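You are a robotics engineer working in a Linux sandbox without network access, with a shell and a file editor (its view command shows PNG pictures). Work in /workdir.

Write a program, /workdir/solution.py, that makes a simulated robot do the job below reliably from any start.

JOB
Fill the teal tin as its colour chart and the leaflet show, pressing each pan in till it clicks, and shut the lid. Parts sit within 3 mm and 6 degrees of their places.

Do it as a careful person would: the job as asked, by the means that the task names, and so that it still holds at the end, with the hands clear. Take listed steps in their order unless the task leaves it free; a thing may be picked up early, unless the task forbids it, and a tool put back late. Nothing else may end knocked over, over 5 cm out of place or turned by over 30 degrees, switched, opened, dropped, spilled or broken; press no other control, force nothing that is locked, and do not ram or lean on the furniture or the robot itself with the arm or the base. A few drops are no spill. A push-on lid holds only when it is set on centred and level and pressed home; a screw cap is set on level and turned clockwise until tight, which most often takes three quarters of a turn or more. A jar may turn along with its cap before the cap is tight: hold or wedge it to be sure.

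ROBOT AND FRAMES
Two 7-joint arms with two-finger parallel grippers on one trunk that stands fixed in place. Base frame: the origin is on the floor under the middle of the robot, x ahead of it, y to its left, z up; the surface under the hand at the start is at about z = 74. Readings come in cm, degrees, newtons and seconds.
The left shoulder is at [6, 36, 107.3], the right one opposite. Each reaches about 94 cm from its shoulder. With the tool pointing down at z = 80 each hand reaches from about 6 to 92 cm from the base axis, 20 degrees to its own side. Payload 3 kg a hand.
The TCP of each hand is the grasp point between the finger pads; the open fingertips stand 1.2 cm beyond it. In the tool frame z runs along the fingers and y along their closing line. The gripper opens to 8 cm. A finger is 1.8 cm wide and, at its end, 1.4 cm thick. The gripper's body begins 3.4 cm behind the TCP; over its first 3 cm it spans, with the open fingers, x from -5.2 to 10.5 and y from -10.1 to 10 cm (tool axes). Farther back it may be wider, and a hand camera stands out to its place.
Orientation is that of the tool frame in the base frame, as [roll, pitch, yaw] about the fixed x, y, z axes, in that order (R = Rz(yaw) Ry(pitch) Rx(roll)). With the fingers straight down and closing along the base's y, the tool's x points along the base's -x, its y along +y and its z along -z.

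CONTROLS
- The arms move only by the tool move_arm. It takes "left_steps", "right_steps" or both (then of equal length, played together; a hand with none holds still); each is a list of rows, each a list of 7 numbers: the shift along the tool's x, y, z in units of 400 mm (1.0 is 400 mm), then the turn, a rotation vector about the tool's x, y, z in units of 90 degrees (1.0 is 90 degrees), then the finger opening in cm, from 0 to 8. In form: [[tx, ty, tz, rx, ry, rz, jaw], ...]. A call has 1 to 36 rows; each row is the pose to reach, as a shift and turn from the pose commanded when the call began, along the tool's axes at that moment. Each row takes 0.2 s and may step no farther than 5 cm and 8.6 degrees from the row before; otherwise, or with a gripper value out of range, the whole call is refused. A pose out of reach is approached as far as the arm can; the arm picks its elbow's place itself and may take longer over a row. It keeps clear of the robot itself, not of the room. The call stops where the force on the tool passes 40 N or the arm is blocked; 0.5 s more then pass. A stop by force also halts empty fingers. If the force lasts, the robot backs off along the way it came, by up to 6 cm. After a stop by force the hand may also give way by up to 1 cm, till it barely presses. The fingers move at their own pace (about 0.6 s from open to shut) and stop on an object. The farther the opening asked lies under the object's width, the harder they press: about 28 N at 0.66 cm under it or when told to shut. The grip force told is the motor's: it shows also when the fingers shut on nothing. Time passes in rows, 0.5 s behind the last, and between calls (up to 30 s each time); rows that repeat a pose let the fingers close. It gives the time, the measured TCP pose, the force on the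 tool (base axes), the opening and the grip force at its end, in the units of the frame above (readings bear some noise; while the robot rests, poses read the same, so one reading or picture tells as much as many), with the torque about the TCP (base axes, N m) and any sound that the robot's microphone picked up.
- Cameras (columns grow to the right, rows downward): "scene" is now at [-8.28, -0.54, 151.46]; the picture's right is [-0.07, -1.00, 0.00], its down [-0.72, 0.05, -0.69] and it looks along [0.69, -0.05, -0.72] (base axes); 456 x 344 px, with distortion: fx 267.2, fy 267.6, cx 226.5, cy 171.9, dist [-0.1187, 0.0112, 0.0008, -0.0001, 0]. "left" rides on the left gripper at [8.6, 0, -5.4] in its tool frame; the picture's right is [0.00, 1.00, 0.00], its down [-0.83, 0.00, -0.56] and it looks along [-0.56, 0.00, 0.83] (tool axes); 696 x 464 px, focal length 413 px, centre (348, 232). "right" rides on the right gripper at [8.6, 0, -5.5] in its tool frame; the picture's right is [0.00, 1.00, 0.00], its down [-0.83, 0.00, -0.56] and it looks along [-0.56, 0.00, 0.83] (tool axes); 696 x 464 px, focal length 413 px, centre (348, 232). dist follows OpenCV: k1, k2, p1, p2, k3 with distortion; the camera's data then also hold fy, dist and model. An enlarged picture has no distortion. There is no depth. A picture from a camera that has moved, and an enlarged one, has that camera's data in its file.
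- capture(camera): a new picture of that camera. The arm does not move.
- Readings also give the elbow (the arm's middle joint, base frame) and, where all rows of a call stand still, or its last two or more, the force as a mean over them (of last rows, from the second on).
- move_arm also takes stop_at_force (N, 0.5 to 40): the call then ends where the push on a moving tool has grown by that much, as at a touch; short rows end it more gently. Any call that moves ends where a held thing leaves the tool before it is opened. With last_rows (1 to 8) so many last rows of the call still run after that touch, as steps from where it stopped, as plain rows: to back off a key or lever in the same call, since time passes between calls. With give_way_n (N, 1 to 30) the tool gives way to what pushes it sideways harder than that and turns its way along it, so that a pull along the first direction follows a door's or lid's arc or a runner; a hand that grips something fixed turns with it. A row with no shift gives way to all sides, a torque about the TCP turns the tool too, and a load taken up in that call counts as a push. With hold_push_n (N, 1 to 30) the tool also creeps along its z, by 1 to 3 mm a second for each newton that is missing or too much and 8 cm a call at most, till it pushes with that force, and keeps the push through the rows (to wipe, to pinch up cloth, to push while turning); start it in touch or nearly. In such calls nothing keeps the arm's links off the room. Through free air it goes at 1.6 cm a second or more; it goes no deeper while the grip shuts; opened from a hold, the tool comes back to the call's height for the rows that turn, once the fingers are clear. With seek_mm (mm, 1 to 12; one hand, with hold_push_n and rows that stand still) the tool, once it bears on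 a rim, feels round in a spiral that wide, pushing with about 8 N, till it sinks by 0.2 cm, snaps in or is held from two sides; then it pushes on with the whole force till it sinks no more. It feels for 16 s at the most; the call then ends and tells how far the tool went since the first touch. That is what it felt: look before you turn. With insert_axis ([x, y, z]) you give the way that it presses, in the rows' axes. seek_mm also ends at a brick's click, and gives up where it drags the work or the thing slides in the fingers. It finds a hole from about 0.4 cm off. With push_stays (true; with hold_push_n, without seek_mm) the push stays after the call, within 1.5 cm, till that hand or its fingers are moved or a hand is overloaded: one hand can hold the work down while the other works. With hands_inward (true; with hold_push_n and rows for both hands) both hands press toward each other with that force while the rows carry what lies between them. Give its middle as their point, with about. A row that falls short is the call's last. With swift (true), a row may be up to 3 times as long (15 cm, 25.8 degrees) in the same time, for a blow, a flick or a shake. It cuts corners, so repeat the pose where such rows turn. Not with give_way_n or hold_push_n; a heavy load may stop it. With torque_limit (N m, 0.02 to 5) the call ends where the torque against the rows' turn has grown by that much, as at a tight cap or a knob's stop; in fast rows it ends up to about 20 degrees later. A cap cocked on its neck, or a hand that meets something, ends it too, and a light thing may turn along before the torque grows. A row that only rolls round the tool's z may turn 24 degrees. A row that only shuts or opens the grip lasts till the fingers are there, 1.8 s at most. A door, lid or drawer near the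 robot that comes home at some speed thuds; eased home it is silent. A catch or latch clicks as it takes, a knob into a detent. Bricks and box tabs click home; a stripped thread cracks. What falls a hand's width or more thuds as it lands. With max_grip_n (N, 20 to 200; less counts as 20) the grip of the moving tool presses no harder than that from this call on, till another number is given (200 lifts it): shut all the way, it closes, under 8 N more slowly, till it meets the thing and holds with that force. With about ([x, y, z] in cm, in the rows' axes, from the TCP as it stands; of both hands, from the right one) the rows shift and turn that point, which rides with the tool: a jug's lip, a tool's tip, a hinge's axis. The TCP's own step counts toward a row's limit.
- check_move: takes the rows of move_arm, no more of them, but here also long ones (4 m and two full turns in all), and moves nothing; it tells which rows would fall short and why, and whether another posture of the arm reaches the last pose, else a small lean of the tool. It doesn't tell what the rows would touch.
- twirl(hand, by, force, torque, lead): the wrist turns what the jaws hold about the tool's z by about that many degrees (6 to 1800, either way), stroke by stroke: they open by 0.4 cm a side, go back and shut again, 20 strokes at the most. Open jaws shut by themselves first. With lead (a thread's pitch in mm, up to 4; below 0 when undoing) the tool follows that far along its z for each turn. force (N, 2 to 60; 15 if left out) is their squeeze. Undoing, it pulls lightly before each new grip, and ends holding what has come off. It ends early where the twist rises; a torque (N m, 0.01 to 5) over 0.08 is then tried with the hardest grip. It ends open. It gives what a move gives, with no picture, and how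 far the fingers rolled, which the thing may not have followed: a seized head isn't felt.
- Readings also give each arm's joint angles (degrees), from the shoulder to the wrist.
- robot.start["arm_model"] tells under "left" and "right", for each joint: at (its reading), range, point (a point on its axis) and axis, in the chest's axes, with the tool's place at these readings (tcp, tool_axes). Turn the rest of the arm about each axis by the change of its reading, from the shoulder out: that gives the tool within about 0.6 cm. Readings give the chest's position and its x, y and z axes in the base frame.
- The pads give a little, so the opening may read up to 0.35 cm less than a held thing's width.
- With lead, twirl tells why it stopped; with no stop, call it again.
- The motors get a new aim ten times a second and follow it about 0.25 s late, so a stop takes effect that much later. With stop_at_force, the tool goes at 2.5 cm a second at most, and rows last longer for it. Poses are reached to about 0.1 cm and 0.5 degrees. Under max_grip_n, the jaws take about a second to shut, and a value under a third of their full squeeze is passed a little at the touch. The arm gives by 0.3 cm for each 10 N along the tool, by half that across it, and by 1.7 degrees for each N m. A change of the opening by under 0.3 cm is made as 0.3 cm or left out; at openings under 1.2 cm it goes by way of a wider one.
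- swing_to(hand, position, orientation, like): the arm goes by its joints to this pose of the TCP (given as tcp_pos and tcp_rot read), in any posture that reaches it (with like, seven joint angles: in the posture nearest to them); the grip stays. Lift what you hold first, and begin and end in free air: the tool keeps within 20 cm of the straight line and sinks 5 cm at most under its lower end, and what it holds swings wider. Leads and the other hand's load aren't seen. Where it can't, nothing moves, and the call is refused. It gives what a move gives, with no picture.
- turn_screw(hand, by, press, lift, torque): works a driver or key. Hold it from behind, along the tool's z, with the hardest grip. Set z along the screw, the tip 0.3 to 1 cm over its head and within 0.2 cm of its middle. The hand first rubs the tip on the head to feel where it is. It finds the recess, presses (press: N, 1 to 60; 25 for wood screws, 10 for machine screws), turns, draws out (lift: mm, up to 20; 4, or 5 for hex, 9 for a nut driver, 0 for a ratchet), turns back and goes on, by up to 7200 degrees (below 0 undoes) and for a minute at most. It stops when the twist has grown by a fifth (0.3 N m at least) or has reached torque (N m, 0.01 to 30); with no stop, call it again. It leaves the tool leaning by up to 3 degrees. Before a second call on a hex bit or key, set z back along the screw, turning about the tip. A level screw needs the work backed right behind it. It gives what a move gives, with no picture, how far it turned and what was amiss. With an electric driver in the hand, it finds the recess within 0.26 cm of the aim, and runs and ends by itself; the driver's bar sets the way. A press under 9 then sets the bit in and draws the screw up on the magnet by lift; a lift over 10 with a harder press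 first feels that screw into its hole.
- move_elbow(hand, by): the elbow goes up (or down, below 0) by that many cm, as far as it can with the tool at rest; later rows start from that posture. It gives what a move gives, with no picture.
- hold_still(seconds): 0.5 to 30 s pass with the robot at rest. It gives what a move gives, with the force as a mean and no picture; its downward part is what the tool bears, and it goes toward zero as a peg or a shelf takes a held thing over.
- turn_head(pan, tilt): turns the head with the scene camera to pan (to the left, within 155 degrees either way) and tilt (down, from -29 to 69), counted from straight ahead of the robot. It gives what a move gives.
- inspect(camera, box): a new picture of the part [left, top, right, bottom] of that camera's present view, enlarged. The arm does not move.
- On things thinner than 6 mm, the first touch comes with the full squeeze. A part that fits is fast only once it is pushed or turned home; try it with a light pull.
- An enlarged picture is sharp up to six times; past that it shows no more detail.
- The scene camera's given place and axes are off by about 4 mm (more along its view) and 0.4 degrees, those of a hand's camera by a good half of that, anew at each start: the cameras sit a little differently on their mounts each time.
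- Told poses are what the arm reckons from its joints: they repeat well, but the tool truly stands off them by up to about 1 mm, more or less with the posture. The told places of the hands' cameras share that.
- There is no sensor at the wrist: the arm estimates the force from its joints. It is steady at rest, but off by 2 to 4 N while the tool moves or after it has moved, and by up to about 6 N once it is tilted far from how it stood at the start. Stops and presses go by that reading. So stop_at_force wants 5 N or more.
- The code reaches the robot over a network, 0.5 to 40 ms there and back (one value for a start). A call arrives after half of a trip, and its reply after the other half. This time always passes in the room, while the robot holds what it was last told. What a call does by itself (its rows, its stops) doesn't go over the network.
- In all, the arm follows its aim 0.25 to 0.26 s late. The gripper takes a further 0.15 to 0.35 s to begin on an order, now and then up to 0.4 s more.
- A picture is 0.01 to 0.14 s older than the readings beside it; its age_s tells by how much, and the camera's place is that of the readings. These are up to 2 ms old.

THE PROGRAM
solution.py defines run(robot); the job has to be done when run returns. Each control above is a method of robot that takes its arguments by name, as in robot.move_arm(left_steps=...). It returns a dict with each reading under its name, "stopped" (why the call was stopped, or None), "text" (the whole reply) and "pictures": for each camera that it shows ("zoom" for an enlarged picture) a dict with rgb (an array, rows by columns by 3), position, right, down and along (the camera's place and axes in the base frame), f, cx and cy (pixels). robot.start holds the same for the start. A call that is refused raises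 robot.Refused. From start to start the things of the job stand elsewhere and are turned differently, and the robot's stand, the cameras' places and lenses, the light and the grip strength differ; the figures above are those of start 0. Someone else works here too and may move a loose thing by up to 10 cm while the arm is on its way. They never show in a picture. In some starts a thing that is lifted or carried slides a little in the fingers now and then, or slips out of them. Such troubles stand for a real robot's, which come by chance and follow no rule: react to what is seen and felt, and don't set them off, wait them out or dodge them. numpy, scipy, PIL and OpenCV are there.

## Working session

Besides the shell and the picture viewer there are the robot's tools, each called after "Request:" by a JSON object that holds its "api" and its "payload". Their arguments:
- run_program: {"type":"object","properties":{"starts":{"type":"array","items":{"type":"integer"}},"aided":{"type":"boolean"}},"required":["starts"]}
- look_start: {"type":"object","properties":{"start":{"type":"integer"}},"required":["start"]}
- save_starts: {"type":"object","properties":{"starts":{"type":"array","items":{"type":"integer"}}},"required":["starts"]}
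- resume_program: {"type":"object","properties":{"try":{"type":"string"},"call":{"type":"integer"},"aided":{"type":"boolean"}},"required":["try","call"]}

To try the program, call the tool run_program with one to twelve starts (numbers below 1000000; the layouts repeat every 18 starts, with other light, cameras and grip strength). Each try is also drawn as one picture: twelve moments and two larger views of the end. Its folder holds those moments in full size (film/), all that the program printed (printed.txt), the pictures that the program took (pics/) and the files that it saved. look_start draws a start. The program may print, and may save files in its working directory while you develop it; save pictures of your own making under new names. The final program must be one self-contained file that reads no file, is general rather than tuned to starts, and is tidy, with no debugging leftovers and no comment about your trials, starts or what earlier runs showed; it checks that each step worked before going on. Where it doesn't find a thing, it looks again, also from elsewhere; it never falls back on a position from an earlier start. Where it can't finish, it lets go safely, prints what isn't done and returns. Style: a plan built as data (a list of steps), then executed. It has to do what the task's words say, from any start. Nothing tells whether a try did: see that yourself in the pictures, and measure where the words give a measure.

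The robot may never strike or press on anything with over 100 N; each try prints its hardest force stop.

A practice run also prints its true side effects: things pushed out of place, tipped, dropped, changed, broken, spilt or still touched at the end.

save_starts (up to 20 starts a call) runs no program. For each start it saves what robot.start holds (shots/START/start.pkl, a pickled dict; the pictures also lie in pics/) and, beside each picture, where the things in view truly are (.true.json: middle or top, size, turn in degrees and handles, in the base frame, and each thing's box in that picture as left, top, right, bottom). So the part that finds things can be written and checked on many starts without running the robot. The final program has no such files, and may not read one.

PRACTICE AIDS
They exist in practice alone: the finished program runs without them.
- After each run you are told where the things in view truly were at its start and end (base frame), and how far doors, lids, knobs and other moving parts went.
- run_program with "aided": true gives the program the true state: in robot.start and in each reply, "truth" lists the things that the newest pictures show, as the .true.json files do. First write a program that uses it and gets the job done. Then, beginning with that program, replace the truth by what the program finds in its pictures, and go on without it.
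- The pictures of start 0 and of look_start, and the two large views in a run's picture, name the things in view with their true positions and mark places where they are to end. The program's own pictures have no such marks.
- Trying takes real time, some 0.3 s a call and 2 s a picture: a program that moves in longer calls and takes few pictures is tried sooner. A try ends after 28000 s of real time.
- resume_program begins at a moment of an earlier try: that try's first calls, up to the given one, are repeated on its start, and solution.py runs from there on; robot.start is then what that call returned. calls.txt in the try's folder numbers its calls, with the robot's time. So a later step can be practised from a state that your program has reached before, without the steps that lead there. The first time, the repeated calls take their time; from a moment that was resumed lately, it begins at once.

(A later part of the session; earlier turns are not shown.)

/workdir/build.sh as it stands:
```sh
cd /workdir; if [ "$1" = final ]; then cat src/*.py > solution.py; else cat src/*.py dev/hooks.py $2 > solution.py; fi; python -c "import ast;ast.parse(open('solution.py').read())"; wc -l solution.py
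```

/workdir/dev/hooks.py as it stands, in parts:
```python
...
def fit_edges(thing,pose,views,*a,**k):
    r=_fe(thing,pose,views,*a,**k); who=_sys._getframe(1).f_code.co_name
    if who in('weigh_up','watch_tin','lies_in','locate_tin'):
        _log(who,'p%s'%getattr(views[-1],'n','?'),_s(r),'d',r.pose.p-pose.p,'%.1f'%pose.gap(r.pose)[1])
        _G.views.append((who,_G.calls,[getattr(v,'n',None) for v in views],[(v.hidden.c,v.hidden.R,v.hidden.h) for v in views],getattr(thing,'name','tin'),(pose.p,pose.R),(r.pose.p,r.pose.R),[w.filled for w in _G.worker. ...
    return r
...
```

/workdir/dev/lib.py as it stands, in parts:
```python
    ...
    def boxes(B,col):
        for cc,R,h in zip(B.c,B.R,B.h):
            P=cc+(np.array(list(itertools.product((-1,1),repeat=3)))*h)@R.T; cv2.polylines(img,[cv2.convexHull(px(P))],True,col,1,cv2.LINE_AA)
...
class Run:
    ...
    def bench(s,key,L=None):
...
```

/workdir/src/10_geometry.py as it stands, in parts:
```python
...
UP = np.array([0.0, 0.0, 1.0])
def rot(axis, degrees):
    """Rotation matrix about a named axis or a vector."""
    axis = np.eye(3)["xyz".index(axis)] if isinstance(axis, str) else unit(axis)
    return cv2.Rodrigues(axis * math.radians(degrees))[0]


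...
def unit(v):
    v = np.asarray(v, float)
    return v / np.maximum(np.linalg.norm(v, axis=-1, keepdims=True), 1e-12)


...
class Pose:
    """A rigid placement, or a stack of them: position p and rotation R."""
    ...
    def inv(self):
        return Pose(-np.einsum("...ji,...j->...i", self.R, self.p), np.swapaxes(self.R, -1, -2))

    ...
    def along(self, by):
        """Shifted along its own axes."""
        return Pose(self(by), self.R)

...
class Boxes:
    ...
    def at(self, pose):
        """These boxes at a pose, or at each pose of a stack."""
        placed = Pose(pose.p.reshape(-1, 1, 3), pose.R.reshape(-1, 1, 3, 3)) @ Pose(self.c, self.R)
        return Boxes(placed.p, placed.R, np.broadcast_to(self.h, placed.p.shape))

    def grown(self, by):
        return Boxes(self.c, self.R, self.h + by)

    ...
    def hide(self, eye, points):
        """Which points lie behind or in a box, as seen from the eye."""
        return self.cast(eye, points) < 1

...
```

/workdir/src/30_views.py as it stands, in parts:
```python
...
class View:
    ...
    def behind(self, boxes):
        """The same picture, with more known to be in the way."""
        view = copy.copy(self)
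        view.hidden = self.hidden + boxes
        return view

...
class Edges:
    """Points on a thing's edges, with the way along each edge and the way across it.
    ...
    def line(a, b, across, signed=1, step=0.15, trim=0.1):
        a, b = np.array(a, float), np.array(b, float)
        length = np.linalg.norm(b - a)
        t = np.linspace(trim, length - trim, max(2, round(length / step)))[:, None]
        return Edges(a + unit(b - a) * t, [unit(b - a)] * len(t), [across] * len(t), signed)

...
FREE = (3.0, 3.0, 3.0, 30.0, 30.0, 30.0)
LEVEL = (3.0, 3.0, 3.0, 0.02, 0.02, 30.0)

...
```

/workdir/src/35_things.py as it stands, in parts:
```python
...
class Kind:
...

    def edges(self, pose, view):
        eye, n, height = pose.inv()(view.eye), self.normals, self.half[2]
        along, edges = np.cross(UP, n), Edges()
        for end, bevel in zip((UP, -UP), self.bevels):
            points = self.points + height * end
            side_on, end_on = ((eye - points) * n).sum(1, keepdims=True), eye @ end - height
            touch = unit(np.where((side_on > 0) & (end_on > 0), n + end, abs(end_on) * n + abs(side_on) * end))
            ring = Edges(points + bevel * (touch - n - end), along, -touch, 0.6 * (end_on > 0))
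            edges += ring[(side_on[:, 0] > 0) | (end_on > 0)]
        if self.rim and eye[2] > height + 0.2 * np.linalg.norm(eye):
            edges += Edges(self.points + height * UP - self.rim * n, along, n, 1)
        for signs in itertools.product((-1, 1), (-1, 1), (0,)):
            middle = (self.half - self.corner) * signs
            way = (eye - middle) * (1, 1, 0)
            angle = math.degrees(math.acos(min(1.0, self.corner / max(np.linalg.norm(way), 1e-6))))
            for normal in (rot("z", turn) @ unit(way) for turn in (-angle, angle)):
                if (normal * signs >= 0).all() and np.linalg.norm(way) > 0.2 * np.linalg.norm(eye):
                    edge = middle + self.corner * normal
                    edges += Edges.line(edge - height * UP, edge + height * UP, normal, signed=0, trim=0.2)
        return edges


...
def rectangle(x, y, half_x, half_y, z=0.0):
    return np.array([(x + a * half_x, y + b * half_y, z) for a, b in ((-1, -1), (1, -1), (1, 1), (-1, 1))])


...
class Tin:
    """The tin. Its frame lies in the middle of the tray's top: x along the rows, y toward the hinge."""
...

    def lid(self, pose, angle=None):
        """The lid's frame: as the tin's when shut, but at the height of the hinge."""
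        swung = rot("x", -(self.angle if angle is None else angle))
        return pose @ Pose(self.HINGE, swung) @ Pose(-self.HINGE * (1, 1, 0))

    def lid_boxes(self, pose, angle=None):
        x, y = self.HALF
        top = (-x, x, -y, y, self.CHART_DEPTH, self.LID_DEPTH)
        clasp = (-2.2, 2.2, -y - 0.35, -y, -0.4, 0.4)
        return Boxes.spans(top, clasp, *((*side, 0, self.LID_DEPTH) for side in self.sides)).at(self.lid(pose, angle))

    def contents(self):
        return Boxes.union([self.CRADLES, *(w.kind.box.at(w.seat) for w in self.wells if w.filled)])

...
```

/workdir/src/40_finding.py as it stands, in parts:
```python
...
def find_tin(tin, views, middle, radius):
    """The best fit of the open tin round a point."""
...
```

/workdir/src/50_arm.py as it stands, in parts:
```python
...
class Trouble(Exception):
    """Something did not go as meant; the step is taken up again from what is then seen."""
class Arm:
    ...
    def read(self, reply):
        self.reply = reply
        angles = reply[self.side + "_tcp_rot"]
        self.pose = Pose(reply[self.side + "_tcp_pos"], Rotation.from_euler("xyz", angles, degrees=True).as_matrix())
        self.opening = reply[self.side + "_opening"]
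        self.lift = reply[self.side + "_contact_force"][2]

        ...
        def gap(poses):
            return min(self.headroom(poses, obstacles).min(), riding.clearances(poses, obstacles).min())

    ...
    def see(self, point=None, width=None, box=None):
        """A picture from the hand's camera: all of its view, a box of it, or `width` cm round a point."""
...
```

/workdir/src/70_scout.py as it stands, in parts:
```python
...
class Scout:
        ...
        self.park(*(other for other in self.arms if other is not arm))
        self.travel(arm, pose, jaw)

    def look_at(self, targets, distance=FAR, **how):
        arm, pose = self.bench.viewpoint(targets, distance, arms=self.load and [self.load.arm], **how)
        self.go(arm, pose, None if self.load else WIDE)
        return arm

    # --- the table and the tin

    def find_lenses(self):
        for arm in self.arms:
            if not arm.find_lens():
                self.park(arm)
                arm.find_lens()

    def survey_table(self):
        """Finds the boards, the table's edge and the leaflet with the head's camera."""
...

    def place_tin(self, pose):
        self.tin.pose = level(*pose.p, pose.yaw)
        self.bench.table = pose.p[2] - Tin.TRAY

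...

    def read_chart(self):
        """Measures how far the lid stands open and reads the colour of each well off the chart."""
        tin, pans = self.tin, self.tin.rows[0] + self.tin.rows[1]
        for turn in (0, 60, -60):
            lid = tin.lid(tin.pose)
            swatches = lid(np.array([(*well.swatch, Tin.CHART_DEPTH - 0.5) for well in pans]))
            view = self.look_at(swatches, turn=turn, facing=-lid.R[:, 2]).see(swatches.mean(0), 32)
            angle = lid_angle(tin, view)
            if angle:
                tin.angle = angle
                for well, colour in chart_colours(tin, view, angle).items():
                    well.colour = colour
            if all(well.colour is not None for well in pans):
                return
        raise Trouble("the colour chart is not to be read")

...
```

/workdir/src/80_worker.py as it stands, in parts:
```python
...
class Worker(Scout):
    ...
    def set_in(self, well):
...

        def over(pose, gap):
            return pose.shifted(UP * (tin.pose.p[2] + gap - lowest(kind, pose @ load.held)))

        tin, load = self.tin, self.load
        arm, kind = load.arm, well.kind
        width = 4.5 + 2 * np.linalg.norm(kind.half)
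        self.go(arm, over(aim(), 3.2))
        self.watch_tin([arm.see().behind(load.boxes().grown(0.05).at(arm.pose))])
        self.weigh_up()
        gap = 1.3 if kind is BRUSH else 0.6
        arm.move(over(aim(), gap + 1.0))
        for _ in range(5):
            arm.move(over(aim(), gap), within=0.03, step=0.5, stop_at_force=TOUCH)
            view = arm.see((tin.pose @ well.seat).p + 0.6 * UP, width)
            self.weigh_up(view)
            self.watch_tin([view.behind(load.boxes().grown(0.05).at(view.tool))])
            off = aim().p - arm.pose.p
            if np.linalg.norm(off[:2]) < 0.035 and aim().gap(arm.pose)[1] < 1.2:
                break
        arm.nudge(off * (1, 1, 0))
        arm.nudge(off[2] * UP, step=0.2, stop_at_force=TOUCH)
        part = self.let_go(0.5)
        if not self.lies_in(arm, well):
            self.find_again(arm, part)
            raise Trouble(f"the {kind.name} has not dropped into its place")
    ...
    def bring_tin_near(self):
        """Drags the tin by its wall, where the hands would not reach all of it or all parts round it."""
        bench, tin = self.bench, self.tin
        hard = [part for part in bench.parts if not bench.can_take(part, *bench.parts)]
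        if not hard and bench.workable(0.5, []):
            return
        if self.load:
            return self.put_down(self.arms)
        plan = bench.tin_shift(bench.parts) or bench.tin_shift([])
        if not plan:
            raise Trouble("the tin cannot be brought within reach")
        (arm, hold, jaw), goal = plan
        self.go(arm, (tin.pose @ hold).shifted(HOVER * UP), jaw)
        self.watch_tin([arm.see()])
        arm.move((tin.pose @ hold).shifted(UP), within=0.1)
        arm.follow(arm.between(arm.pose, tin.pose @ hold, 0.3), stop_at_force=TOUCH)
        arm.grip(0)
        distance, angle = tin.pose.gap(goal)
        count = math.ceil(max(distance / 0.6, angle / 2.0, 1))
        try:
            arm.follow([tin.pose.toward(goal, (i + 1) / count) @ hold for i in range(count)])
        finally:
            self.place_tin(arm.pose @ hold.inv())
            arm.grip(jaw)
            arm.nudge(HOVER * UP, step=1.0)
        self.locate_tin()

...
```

```bash
cd /workdir; cat > dev/ed.py <<'E'
def sub(f,a,b):
    f='/workdir/src/'+f if '/' not in f else f
    import glob
    f=glob.glob(f+'*')[0]
    s=open(f).read(); assert s.count(a)==1,(f,a,s.count(a)); open(f,'w').write(s.replace(a,b))
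def between(f,a,b,new):
    import glob
    f=glob.glob('/workdir/src/'+f+'*')[0]
    s=open(f).read(); i=s.index(a); j=s.index(b,i+1); assert s.count(a)==1,(a,s.count(a)); open(f,'w').write(s[:i]+new+s[j:])
E
python - <<'E'
exec(open('dev/ed.py').read())
between('35','    def edges(self, pose, view):\n        eye, corners','    def lid(self','''    def marks(self, pose, view):
        """The sharpest edges in the tin: those of the empty wells, and once all are filled those of the paint."""
        eye, mouths = pose.inv()(view.eye), sum((well.mouth for well in self.wells if not well.filled), Edges())
        if not len(mouths):
            return sum((well.paint for well in self.wells), Edges())
        return mouths[~self.contents().grown(0.08).hide(eye, mouths.points)]

    def edges(self, pose, view):
        eye, corners, edges = pose.inv()(view.eye), rectangle(0, 0, *(self.HALF - self.WALL)), Edges()
        for a, b in zip(corners, np.roll(corners, -1, 0)):
            inward = unit(np.cross(UP, b - a))
            height = UP * self.RIM * ((eye - a) @ inward < 0)
            edges += Edges.line(a + height, b + height, inward, step=0.25, trim=1.5)
        edges = edges[~self.contents().grown(0.08).hide(eye, edges.points)] + self.marks(pose, view)
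        return edges[~self.lid_boxes(Pose()).grown(0.08).hide(eye, edges.points)]

''')
between('70','    def place_tin(','    def read_chart','''    def place_tin(self, pose, anchor=(0, 0, 0)):
        """Enters the tin as level; a slant that the camera saw is taken out about the point `anchor` of the tin."""
        flat = rot("z", pose.yaw)
        self.tin.pose = Pose(pose(anchor) - flat @ anchor, flat)
        self.bench.table = self.tin.pose.p[2] - Tin.TRAY

    def locate_tin(self):
        """Finds the tin, from where it was last seen or from between the boards."""
        tin, last = self.tin, self.tin.pose.p if self.tin.pose else self.middle
        for shift, turn in (((0, 0, 0), 0), ((-8, 0, 0), 50), ((8, 0, 0), -50), ((0, 15, 0), -25), ((0, -15, 0), 25)):
            point = np.array([*last[:2], self.bench.table + Tin.TRAY]) + shift
            arm = self.look_at(point + rectangle(0, 0, 8, 8), turn=turn)
            views = [self.see_past_load(arm)]
            fit = find_tin(tin, views, point, 14)
            if fit.score > 0.6 and fit.seen > 200:
                views.append(self.see_past_load(arm, fit.pose.p, 30))
                return self.place_tin(fit_edges(tin, fit.pose, views, (0.15, 0.06), NEARLY_LEVEL).pose)
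        raise Trouble("the tin is not to be seen")

    def watch_tin(self, arm, anchor):
        """Brings the tin's pose up to date from a hand that hovers over it."""
        tin, view = self.tin, self.see_past_load(arm)
        fits = []
        for shift in ((0, 0, 0), (0.3, 0, 0), (-0.3, 0, 0), (0, 0.3, 0), (0, -0.3, 0)):
            fits.append(fit_edges(tin, tin.pose.along(shift), [view], (0.5, 0.25, 0.1, 0.05), NEARLY_LEVEL))
            if fits[-1].score > 0.9:
                break
        fit = max(fits, key=lambda fit: fit.score)
        if fit.score < 0.8 or fit.pose.gap(tin.pose)[0] > 1.2:
            self.locate_tin()
            raise Trouble("the tin was not where it had been")
        self.place_tin(fit.pose, anchor)

''')
sub('70','''    # --- the table and the tin
''','''    def see_past_load(self, arm, *where):
        view = arm.see(*where)
        return view.behind(self.load.boxes().grown(0.05).at(view.tool)) if self.load else view

    # --- the table and the tin
''')
sub('30','LEVEL = (3.0, 3.0, 3.0, 0.02, 0.02, 30.0)','NEARLY_LEVEL = (0.5, 0.5, 0.2, 0.3, 0.3, 2.0)')
sub('80','''        self.watch_tin([arm.see().behind(load.boxes().grown(0.05).at(arm.pose))])
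''','''        self.watch_tin(arm, well.seat.p * (1, 1, 0))
''')
sub('80','''            self.watch_tin([view.behind(load.boxes().grown(0.05).at(view.tool))])
''','''            view = view.behind(load.boxes().grown(0.05).at(view.tool))
            fit = fit_edges(tin.marks(tin.pose, view), tin.pose, [view], (0.2, 0.08, 0.04), (0.2, 0.2, *[0.002] * 4))
            if fit.score < 0.5:
                raise Trouble("the tin has moved under the hand")
            self.place_tin(fit.pose)
''')
sub('80','self.watch_tin([arm.see()])','self.watch_tin(arm, hold.p * (1, 1, 0))')
sub('/workdir/dev/hooks.py',"'lies_in','locate_tin')","'lies_in','locate_tin','set_in')")
E
grep -n "LEVEL" src/*; sh build.sh
```

```text
src/30_views.py:185:NEARLY_LEVEL = (0.5, 0.5, 0.2, 0.3, 0.3, 2.0)
src/70_scout.py:116:                return self.place_tin(fit_edges(tin, fit.pose, views, (0.15, 0.06), NEARLY_LEVEL).pose)
src/70_scout.py:124:            fits.append(fit_edges(tin, tin.pose.along(shift), [view], (0.5, 0.25, 0.1, 0.05), NEARLY_LEVEL))
2079 solution.py
```

Request:
{"api": "run_program", "payload": {"starts": [0,1,20,21]}}

```text
start 0: the program ran to its end; ended at 757 s after 648 calls; force stops 0; side effects: none; picture: runs/013_start0/film.png
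truly, at the start (base frame, cm): teal tin middle [66.1, -6.3, 74.8], turned -83.0 degrees; white eraser middle [61.5, -36.1, 75.4], turned 149.0 degrees; travel brush middle [75.6, -30.5, 76.2], turned -90.0 degrees; large green pan middle [58.2, 27.8, 75.4], turned -89.0 degrees; large red pan middle [55.9, 24.4, 75.4], turned -93.0 degrees; large grey pan middle [55.4, 13.9, 75.4], turned -136.0 degrees; large blue pan middle [55.5, 20.3, 75.4], turned -72.0 degrees; large yellow pan middle [68.6, 20.0, 75.4], turned 144.0 degrees; large brown pan middle [67.9, 26.3, 75.4], turned 121.0 degrees; large pink pan middle [62.7, 15.1, 75.4], turned -23.0 degrees; large black pan middle [76.4, 23.0, 75.4], turned -91.0 degrees; large teal pan middle [70.9, 11.4, 75.4], turned -77.0 degrees; large purple pan middle [69.5, -33.7, 75.4], turned -167.0 degrees; large beige pan middle [55.9, -29.0, 75.4], turned 6.0 degrees; large orange pan middle [65.7, -42.1, 75.1], turned 37.0 degrees; round gold pan middle [63.5, -21.9, 75.4], turned -114.0 degrees
truly, at the end (base frame, cm): teal tin middle [67.1, -5.5, 74.8], turned -85.0 degrees; white eraser middle [64.4, -14.3, 75.1], turned -85.0 degrees; travel brush middle [67.1, -5.4, 75.5], turned -85.0 degrees; large green pan middle [63.1, 0.7, 75.1], turned -85.0 degrees; large red pan middle [70.3, -1.4, 75.1], turned 95.0 degrees; large grey pan middle [63.8, -7.3, 75.1], turned -85.0 degrees; large blue pan middle [71.0, -9.4, 75.1], turned -85.0 degrees; large yellow pan middle [69.9, 4.0, 75.1], turned -85.0 degrees; large brown pan middle [63.6, -4.7, 75.1], turned 95.0 degrees; large pink pan middle [70.5, -4.1, 75.1], turned -85.0 degrees; large black pan middle [64.0, -10.0, 75.1], turned -85.0 degrees; large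 teal pan middle [62.9, 3.4, 75.1], turned -85.0 degrees; large purple pan middle [70.8, -6.8, 75.1], turned 95.0 degrees; large beige pan middle [63.3, -2.0, 75.1], turned -85.0 degrees; large orange pan middle [70.1, 1.3, 75.1], turned 95.0 degrees; round gold pan middle [71.4, -13.6, 75.1], turned -164.0 degrees
set in the back row, pan 5: the pan is not where it was
set in the front row, pan 6: the tin has moved under the hand
set in the front row, pan 6: the tin has moved under the hand
set in the eraser: the right hand was stopped in row 8 (right hand): the held thing left the tool
The tin is filled and shut.
calls 648 real 375 s

start 1: the program ran to its end; ended at 671 s after 635 calls; force stops 1, the hardest at 40 N; side effects: none; picture: runs/013_start1/film.png
truly, at the start (base frame, cm): teal tin middle [56.6, -0.7, 74.8], turned -92.0 degrees; white eraser middle [53.4, -29.1, 75.4], turned 47.0 degrees; travel brush middle [64.9, -25.8, 76.2], turned -95.0 degrees; large green pan middle [47.9, 33.8, 75.4], turned -113.0 degrees; large red pan middle [56.9, 21.5, 75.4], turned 165.0 degrees; large grey pan middle [48.7, 20.4, 75.4], turned -97.0 degrees; large blue pan middle [58.6, 32.3, 75.4], turned -92.0 degrees; large yellow pan middle [56.2, 27.4, 75.4], turned 65.0 degrees; large brown pan middle [56.9, 14.3, 75.1], turned 95.0 degrees; large pink pan middle [64.6, 29.3, 75.4], turned 61.0 degrees; large black pan middle [65.5, 24.5, 75.4], turned -97.0 degrees; large teal pan middle [47.1, 27.1, 75.4], turned -173.0 degrees; large purple pan middle [48.0, -29.1, 75.4], turned 19.0 degrees; large beige pan middle [47.7, -21.2, 75.4], turned 20.0 degrees; large orange pan middle [58.6, -34.5, 75.4], turned 16.0 degrees;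 round gold pan middle [59.8, -20.3, 75.4], turned 119.0 degrees
truly, at the end (base frame, cm): teal tin middle [57.3, -0.9, 74.8], turned -91.0 degrees; white eraser middle [53.6, -9.4, 75.1], turned -92.0 degrees; travel brush middle [57.3, -0.8, 75.5], turned -91.0 degrees; large green pan middle [54.0, 5.7, 75.1], turned -91.0 degrees; large red pan middle [60.9, 2.8, 75.1], turned 88.0 degrees; large grey pan middle [53.8, -2.4, 75.1], turned -91.0 degrees; large blue pan middle [60.7, -5.3, 75.1], turned -92.0 degrees; large yellow pan middle [61.1, 8.2, 75.1], turned 89.0 degrees; large brown pan middle [53.8, 0.3, 75.1], turned 89.0 degrees; large pink pan middle [60.8, 0.1, 75.1], turned 89.0 degrees; large black pan middle [53.7, -5.1, 75.1], turned -91.0 degrees; large teal pan middle [54.1, 8.4, 75.1], turned -92.0 degrees; large purple pan middle [60.8, -2.6, 75.1], turned 88.0 degrees; large beige pan middle [53.9, 3.0, 75.1], turned 89.0 degrees; large orange pan middle [61.0, 5.5, 75.1], turned -92.0 degrees; round gold pan middle [60.6, -9.5, 75.1], turned 54.0 degrees
set in the front row, pan 4: the tin has moved under the hand
set in the front row, pan 4: the tin has moved under the hand
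set in the front row, pan 4: the tin has moved under the hand
set in the front row, pan 4: the tin has moved under the hand
set in the front row, pan 4: the pan has not dropped into its place
shut the lid: the right hand does not get to its place
shut the lid: the right hand does not get to its place
shut the lid: the right hand does not get to its place
shut the lid: the right hand does not get to its place
shut the lid: the right hand does not get to its place
shut the lid: the right hand does not get to its place
clear the hands: the right hand does not get to its place
clear the hands: the right hand does not get to its place
clear the hands: the right hand does not get to its place
clear the hands: the right hand does not get to its place
clear the hands: the right hand does not get to its place
clear the hands: the right hand does not get to its place
Not done: shut the lid
calls 635 real 349 s

start 20: the program ran to its end; ended at 487 s after 366 calls; force stops 0; side effects: none; picture: runs/013_start20/film.png
truly, at the start (base frame, cm): teal tin middle [78.9, -17.7, 74.8], turned 163.0 degrees; white eraser middle [76.0, -51.2, 75.2], turned 37.0 degrees; travel brush middle [85.6, -40.5, 76.2], turned -90.0 degrees; large green pan middle [68.3, 16.1, 75.4], turned -86.0 degrees; large red pan middle [66.1, 9.9, 75.4], turned 174.0 degrees; large grey pan middle [84.2, -1.2, 75.2], turned 95.0 degrees; large blue pan middle [78.9, 18.9, 75.4], turned 16.0 degrees; large yellow pan middle [73.8, 19.3, 75.4], turned -163.0 degrees; large brown pan middle [76.3, 2.9, 75.4], turned -86.0 degrees; large pink pan middle [84.4, 19.9, 75.3], turned -118.0 degrees; large black pan middle [83.1, 8.0, 75.4], turned 152.0 degrees; large teal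 pan middle [80.3, 13.9, 75.4], turned -99.0 degrees; large purple pan middle [70.1, -45.9, 75.4], turned -127.0 degrees; large beige pan middle [81.1, -36.2, 75.4], turned 75.0 degrees; large orange pan middle [67.7, -51.4, 75.2], turned -145.0 degrees; round gold pan middle [70.6, -40.3, 75.4], turned -67.0 degrees
truly, at the end (base frame, cm): teal tin middle [72.0, -21.4, 74.8], turned 177.0 degrees; white eraser middle [76.0, -51.2, 75.2], turned 37.0 degrees; large green pan middle [68.3, 16.1, 75.4], turned -86.0 degrees; large red pan middle [75.6, -25.1, 75.1], turned -2.0 degrees; large grey pan middle [84.2, -1.2, 75.2], turned 94.0 degrees; large blue pan middle [67.5, -24.7, 75.1], turned 177.0 degrees; large yellow pan middle [81.0, -25.3, 75.1], turned -2.0 degrees; large brown pan middle [76.3, 2.9, 75.4], turned -86.0 degrees; large pink pan middle [72.9, -25.0, 75.1], turned -2.0 degrees; large black pan middle [85.1, 11.5, 75.4], turned 151.0 degrees; large teal pan middle [80.3, 13.9, 75.4], turned -99.0 degrees; large purple pan middle [70.2, -24.9, 75.1], turned -4.0 degrees; large beige pan middle [81.1, -36.2, 75.4], turned 75.0 degrees; large orange pan middle [78.3, -25.2, 75.1], turned 177.0 degrees; round gold pan middle [70.6, -40.3, 75.4], turned -67.0 degrees; pan board middle [76.3, 9.5, 74.3], turned -90.0 degrees
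set in the front row, pan 1: the pan has slipped from the fingers
set in the front row, pan 1: the pan has slipped from the fingers
set in the front row, pan 1: the left hand does not get to its place
set in the front row, pan 1: the left hand does not get to its place
set in the front row, pan 1: the left hand does not get to its place
set in the front row, pan 1: the left hand does not get to its place
clear the hands: the left hand does not get to its place
clear the hands: the left hand does not get to its place
clear the hands: the left hand does not get to its place
clear the hands: the left hand does not get to its place
clear the hands: the left hand does not get to its place
clear the hands: the left hand does not get to its place
Not done: set in the front row, pan 1; press in the front row, pan 1; set in the front row, pan 2; press in the front row, pan 2; set in the front row, pan 3; press in the front row, pan 3; set in the front row, pan 4; press in the front row, pan 4; set in the front row, pan 5; press in the front row, pan 5; set in the front row, pan 6; press in the front row, pan 6; set in the eraser; set in the round pan; press in the round pan; set in the brush; shut the lid
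calls 366 real 234 s

start 21: the program ran to its end; ended at 359 s after 311 calls; force stops 0; side effects: none; picture: runs/013_start21/film.png
truly, at the start (base frame, cm): teal tin middle [64.2, -17.1, 74.8], turned 96.0 degrees; white eraser middle [58.8, -44.8, 75.4], turned 88.0 degrees; travel brush middle [70.6, -40.5, 76.2], turned -90.0 degrees; large green pan middle [53.0, 16.5, 75.4], turned 38.0 degrees; large red pan middle [62.3, -1.4, 75.2], turned -96.0 degrees; large grey pan middle [51.9, -2.2, 75.1], turned 37.0 degrees; large blue pan middle [63.2, 16.1, 75.4], turned -82.0 degrees; large yellow pan middle [55.0, 10.3, 75.4], turned 138.0 degrees; large brown pan middle [69.9, 3.1, 75.4], turned -137.0 degrees; large pink pan middle [72.6, 21.7, 75.1], turned -94.0 degrees; large black pan middle [71.3, 9.6, 75.4], turned -87.0 degrees; large teal pan middle [69.6, -1.9, 75.1], turned -71.0 degrees; large purple pan middle [52.0, -32.9, 75.4], turned -172.0 degrees; large beige pan middle [66.8, -45.1, 75.4], turned 37.0 degrees; large orange pan middle [54.8, -51.8, 74.8], turned -86.0 degrees; round gold pan middle [59.8, -33.4, 75.4], turned 14.0 degrees
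truly, at the end (base frame, cm): teal tin middle [65.5, -17.2, 74.8], turned 97.0 degrees; white eraser middle [58.8, -44.8, 75.4], turned 88.0 degrees; travel brush middle [70.6, -40.5, 76.2], turned -90.0 degrees; large green pan middle [53.0, 16.5, 75.4], turned 38.0 degrees; large red pan middle [62.5, -21.4, 75.1], turned 96.0 degrees; large grey pan middle [51.9, -2.2, 75.1], turned 37.0 degrees; large blue pan middle [63.2, 16.1, 75.4], turned -82.0 degrees; large yellow pan middle [63.1, -26.8, 75.1], turned -83.0 degrees; large brown pan middle [69.9, 3.1, 75.4], turned -137.0 degrees; large pink pan middle [60.1, -14.1, 75.9], turned 180.0 degrees; large black pan middle [71.3, 9.6, 75.4], turned -87.0 degrees; large teal pan middle [69.6, -1.9, 75.1], turned -71.0 degrees; large purple pan middle [52.0, -32.9, 75.4], turned -172.0 degrees; large beige pan middle [66.8, -45.1, 75.4], turned 37.0 degrees; large orange pan middle [62.8, -24.1, 75.1], turned 97.0 degrees; round gold pan middle [55.1, -38.8, 75.4], turned 13.0 degrees
set in the back row, pan 1: the right hand was stopped in row 13 (right hand): the held thing left the tool
set in the back row, pan 3: the right hand was stopped in row 4 (right hand): the held thing left the tool
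set in the back row, pan 4: the right hand was stopped in row 13 (right hand): the held thing left the tool
set in the back row, pan 4: no hand gets at the part for the back row, pan 4
set in the back row, pan 4: no hand gets at the part for the back row, pan 4
set in the back row, pan 4: no hand gets at the part for the back row, pan 4
set in the back row, pan 4: no hand gets at the part for the back row, pan 4
set in the back row, pan 4: no hand gets at the part for the back row, pan 4
Not done: set in the back row, pan 4; press in the back row, pan 4; set in the back row, pan 5; press in the back row, pan 5; set in the back row, pan 6; press in the back row, pan 6; set in the front row, pan 1; press in the front row, pan 1; set in the front row, pan 2; press in the front row, pan 2; set in the front row, pan 3; press in the front row, pan 3; set in the front row, pan 4; press in the front row, pan 4; set in the front row, pan 5; press in the front row, pan 5; set in the front row, pan 6; press in the front row, pan 6; set in the eraser; set in the round pan; press in the round pan; set in the brush; shut the lid
calls 311 real 207 s
```

```bash
cd /workdir; cat > dev/lg.sh <<'E'
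# lg.sh RUN "step text" [count] [skip]
f=$(ls -d /workdir/runs/$1 | tail -1)/log.txt; n=$(grep -n -m1 -- "$2" $f | cut -d: -f1); n=$((n+${4:-0})); sed -n "$n,+${3:-40}p" $f | grep -v "= True" | sed -E 's/^ *[0-9]+ //; s/  +/ /g; s/\[ /[/g; s/; the commanded.*//; s/Fit\(\(/(/' | cut -c1-${5:-175}
E
sh dev/lg.sh '013_start1' 'STEP set in the front row, pan 4' 75 ; echo; sh dev/lg.sh '013_start1' 'STEP shut the lid' 28 0 260
```

```text
c332 #### STEP set in the front row, pan 4
c332 fill front row, pan 4
c332 take pan([57.02 14.25 74.97] y94.8 t18.7)[0.46 0.27 0.19] G(left ([0.43 -0. 1.28] y-0.0 t18.7) 4.7)
c333 . l 15 [56.97 14.23 79.75] [179.7 -0.1 94.7] F [1. -2. -1.] o 4.66 t 368.2 stops so far: 1, the hardest at 40 N
c333 check left pan([57.02 14.25 74.97] y94.8 t18.7)[0.46 0.27 0.19]
c334 check p334 ([56.9 14.33 75.08] y94.7 t19.0) s0.93 n189) d [-0.11 0.08 0.11] 0.5
c335 . l 2 [56.95 14.31 78.09] [179.7 -0.1 94.7] F [2. 0. 1.] o 4.66 t 369.2 stops so far: 1, the hardest at 40 N
c336 . l 6 [56.9 14.3 76.39] [-179.8 -0.2 94.7] F [2. -1. -1.] o 4.66 t 371.0 stops so far: 1, the hardest at 40 N
c337 . l 3 [56.9 14.3 76.39] [-179.8 -0.2 94.7] F [1. -1. -0.] o 3.32 t 372.5 stops so far: 1, the hardest at 40 N
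c338 . l 4 [56.8 14.29 79.85] [-179.8 -0.2 94.7] F [1. -2. -1.] o 3.32 t 373.8 stops so far: 1, the hardest at 40 N
c339 weigh_up p339 ([56.77 14.36 78.59] y94.1 t19.9) s0.92 n133) d [-0.02 0.04 0.06] 1.1
c339 set_in front row, pan 4
c340 . l 7 [53.64 0.79 79.97] [-179.9 19.6 88.9] F [0. 0. -1.] o 3.32 t 375.9 stops so far: 1, the hardest at 40 N
c341 watch_tin p341 ([57.13 -0.84 74.74] y-91.7 t0.3) s1.00 n250) d [0.04 -0.07 -0.01] 0.3
c342 weigh_up p342 ([53.62 0.39 78.74] y89.5 t0.9) s0.93 n133) d [0.01 -0.04 -0.02] 1.3
c343 . l 2 [53.76 0.77 78.36] [-179.2 20.3 87.8] F [1. -0. -2.] o 3.32 t 376.9 stops so far: 1, the hardest at 40 N
c344 . l 4 [53.7 0.79 77.33] [-179.6 20.3 87.7] F [0. -0. -1.] o 3.32 t 378.3 stops so far: 1, the hardest at 40 N
c345 weigh_up p345 ([53.67 0.35 76.1 ] y88.0 t0.3) s0.76 n133) d [0. -0.02 -0. ] 0.2
c345 set_in p345 ([57.13 -0.84 74.73] y-91.7 t0.0) s0.00 n0) d [0. 0. 0.] 0.0
c345 !! set_in the tin has moved under the hand
c345 !! fill the tin has moved under the hand
c345 recover
c346 . l 5 [53.72 0.86 80.31] [-179.6 20.3 87.7] F [0. -1. -2.] o 3.32 t 379.9 stops so far: 1, the hardest at 40 N
c346 fill front row, pan 4
c346 set_in front row, pan 4
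c347 . l 4 [53.73 0.74 80.04] [-179.2 20.3 88.2] F [-1. -3. -2.] o 3.32 t 381.2 stops so far: 1, the hardest at 40 N
c348 watch_tin p348 ([57.15 -0.84 74.75] y-91.6 t0.3) s1.00 n258) d [0.02 0. 0.02] 0.3
c349 weigh_up p349 ([53.69 0.33 78.82] y88.3 t0.2) s0.92 n133) d [-0.01 0.02 0.01] 0.1
c350 . l 2 [53.68 0.74 78.35] [-179.6 20.2 88. ] F [1. 0. -2.] o 3.32 t 382.3 stops so far: 1, the hardest at 40 N
c351 . l 3 [53.66 0.74 77.32] [-179.6 20.2 88. ] F [2. -1. 1.] o 3.32 t 383.5 stops so far: 1, the hardest at 40 N
c352 . l 2 [53.77 0.87 77.33] [-179.1 20.2 88.2] F [-0. -1. 0.] o 3.32 t 384.4 stops so far: 1, the hardest at 40 N
c353 . l 2 [53.76 0.75 77.45] [-179.6 20.2 88. ] F [0. 1. -1.] o 3.32 t 385.3 stops so far: 1, the hardest at 40 N
c354 weigh_up p354 ([53.68 0.08 76.17] y88.3 t0.9) s0.81 n131) d [-0.04 -0.26 -0.05] 0.8
c354 set_in p354 ([57.15 -0.84 74.74] y-91.6 t0.0) s0.00 n0) d [0. 0. 0.] 0.0
c354 !! set_in the tin has moved under the hand
c354 !! fill the tin has moved under the hand
c354 recover
c355 . l 5 [53.69 0.77 80.38] [-179.6 20.2 88. ] F [2. -0. -2.] o 3.32 t 386.9 stops so far: 1, the hardest at 40 N
c355 fill front row, pan 4
c355 set_in front row, pan 4
c356 . l 4 [53.8 0.94 80.05] [-179.5 19.3 88.1] F [1. -1. -1.] o 3.32 t 388.3 stops so far: 1, the hardest at 40 N
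c357 watch_tin p357 ([57.14 -0.84 74.73] y-91.7 t0.3) s1.00 n253) d [-0.01 -0.01 -0.01] 0.3
c358 weigh_up p358 ([53.77 0.55 78.82] y88.5 t0.9) s0.93 n133) d [0.05 0.26 0.05] 0.9
c359 . l 2 [53.69 0.79 78.36] [-179. 20.4 88.3] F [2. 1. -0.] o 3.32 t 389.4 stops so far: 1, the hardest at 40 N
c360 . l 4 [53.78 0.82 77.38] [-179.5 20.3 87.6] F [2. -2. -1.] o 3.32 t 390.7 stops so far: 1, the hardest at 40 N
c361 . l 2 [53.66 0.72 77.27] [-179.5 20.3 87.6] F [1. -1. -1.] o 3.32 t 391.6 stops so far: 1, the hardest at 40 N
c362 . l 2 [53.68 0.8 77.36] [-179.5 20.3 88.1] F [0. -0. -1.] o 3.32 t 392.6 stops so far: 1, the hardest at 40 N
c363 weigh_up p363 ([53.65 0.37 76.13] y88.5 t0.1) s0.78 n133) d [0. -0.02 -0.01] 0.1
c363 set_in p363 ([57.14 -0.84 74.71] y-91.7 t0.0) s0.00 n0) d [0. 0. 0.] 0.0
c363 !! set_in the tin has moved under the hand
c363 !! fill the tin has moved under the hand
c363 recover
c364 . l 5 [53.65 0.75 80.3 ] [-179.5 20.3 88.1] F [0. -1. -1.] o 3.32 t 394.2 stops so far: 1, the hardest at 40 N
c364 fill front row, pan 4
c364 set_in front row, pan 4
c365 . l 4 [53.77 0.84 79.97] [-179.5 20.3 88.1] F [1. -2. -2.] o 3.32 t 395.5 stops so far: 1, the hardest at 40 N
c366 watch_tin p366 ([57.14 -0.85 74.72] y-91.6 t0.3) s1.00 n253) d [0.01 -0.01 0.01] 0.3
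c367 weigh_up p367 ([53.73 0.43 78.75] y88.3 t0.3) s0.93 n133) d [-0.01 0.03 0.01] 0.3
c368 . l 2 [53.71 0.78 78.36] [-179.3 20.2 88.1] F [1. -1. 1.] o 3.32 t 396.6 stops so far: 1, the hardest at 40 N
c369 . l 4 [53.72 0.72 77.32] [-179.3 20.2 88.1] F [2. -0. 0.] o 3.32 t 398.0 stops so far: 1, the hardest at 40 N
c370 . l 2 [53.72 0.72 77.34] [-179.3 20.2 88.1] F [2. -0. 0.] o 3.32 t 398.9 stops so far: 1, the hardest at 40 N
c371 . l 2 [53.72 0.74 77.3 ] [-179.3 19.7 88.1] F [0. -1. -2.] o 3.32 t 399.8 stops so far: 1, the hardest at 40 N
c372 weigh_up p372 ([53.68 0.33 76.07] y87.8 t1.1) s0.82 n133) d [0. -0.01 -0.01] 1.6
c372 set_in p372 ([57.14 -0.85 74.71] y-91.6 t0.0) s0.00 n0) d [0. 0. 0.] 0.0
c372 !! set_in the tin has moved under the hand
c372 !! fill the tin has moved under the hand
c372 recover
c373 . l 5 [53.68 0.8 80.29] [-179.3 19.7 88.1] F [2. -2. 0.] o 3.32 t 401.4 stops so far: 1, the hardest at 40 N
c373 fill front row, pan 4
c373 set_in front row, pan 4
c374 . l 4 [53.78 0.73 79.97] [-179.8 18.7 88.5] F [1. -0. -1.] o 3.32 t 402.8 stops so far: 1, the hardest at 40 N
c375 watch_tin p375 ([57.16 -0.83 74.73] y-91.7 t0.3) s1.00 n249) d [0.01 0.02 0.02] 0.3
c376 weigh_up p376 ([53.76 0.32 78.73] y88.3 t0.4) s0.99 n132) d [-0. -0.02 0. ] 0.4
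c377 . l 2 [53.63 0.8 78.34] [-179.8 19.2 88.5] F [1. -1. 1.] o 3.32 t 403.9 stops so far: 1, the hardest at 40 N
c378 . l 3 [53.77 0.83 77.33] [-179.3 19.2 88.6] F [1. -0. 0.] o 3.32 t 405.0 stops so far: 1, the hardest at 40 N

c605 #### STEP shut the lid
c605 shut_lid
c605 locate_tin
c606 . r 17 [53.51 -3.51 99.34] [180. -14.3 -145.9] F [-1. 1. -2.] o 8.0 t 644.5 stops so far: 1, the hardest at 40 N
c608 locate_tin p608 ([57.27 -0.89 74.82] y-91.2 t0.3) s0.99 n2189) d [-0.01 0.01 0.12] 0.3
c609 . r 12 [67.63 -2.14 99.34] [-178.1 -4.9 -168.1] F [-2. -0. -2.] o 0.0 t 646.6 right hand out of reach, approached as far as the arm can: row 5 (row 5: joint 1 at its end (1 is at the shoulder); short by 1.9 cm and 3.0 degrees) stops so far: 1, the hardest
c609 !! shut_lid the right hand does not get to its place
c609 recover
c609 shut_lid
c609 locate_tin
c610 . r 6 [53.42 -3.52 99.3 ] [-179.6 -14.1 -146. ] F [-1. 0. -1.] o 8.0 t 648.3 stops so far: 1, the hardest at 40 N
c612 locate_tin p612 ([57.26 -0.92 74.83] y-91.2 t0.3) s0.99 n2189) d [-0.01 0.02 0.14] 0.3
c613 . r 12 [67.58 -2.03 99.26] [-178. -4.8 -168.1] F [-2. 1. -2.] o 0.0 t 650.2 right hand out of reach, approached as far as the arm can: row 5 (row 5: joint 1 at its end (1 is at the shoulder); short by 1.9 cm and 3.0 degrees) stops so far: 1, the hardest a
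c613 !! shut_lid the right hand does not get to its place
c613 recover
c613 shut_lid
c613 locate_tin
c614 . r 8 [53.39 -3.6 99.42] [179.8 -13.8 -145.6] F [-1. 1. -3.] o 7.98 t 653.0 stops so far: 1, the hardest at 40 N
c616 locate_tin p616 ([57.26 -0.92 74.85] y-91.2 t0.3) s0.99 n2189) d [-0. 0.01 0.15] 0.3
c617 . r 12 [67.45 -2.16 99.36] [-177.8 -5.1 -168. ] F [-3. 0. -2.] o 0.0 t 654.9 right hand out of reach, approached as far as the arm can: row 5 (row 5: joint 1 at its end (1 is at the shoulder); short by 2.0 cm and 3.0 degrees) stops so far: 1, the hardest 
c617 !! shut_lid the right hand does not get to its place
c617 recover
c617 shut_lid
c617 locate_tin
c618 . r 6 [53.41 -3.59 99.32] [179.7 -14. -145.6] F [-1. 0. -1.] o 7.96 t 656.6 stops so far: 1, the hardest at 40 N
c620 locate_tin p620 ([57.27 -0.92 74.82] y-91.2 t0.3) s0.99 n2189) d [-0.01 -0. 0.12] 0.3
c621 . r 12 [67.6 -2.19 99.36] [-178. -5. -168.1] F [-2. 1. -2.] o 0.0 t 659.0 right hand out of reach, approached as far as the arm can: row 5 (row 5: joint 1 at its end (1 is at the shoulder); short by 1.9 cm and 3.0 degrees) stops so far: 1, the hardest at 
c621 !! shut_lid the right hand does not get to its place
c621 recover
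```

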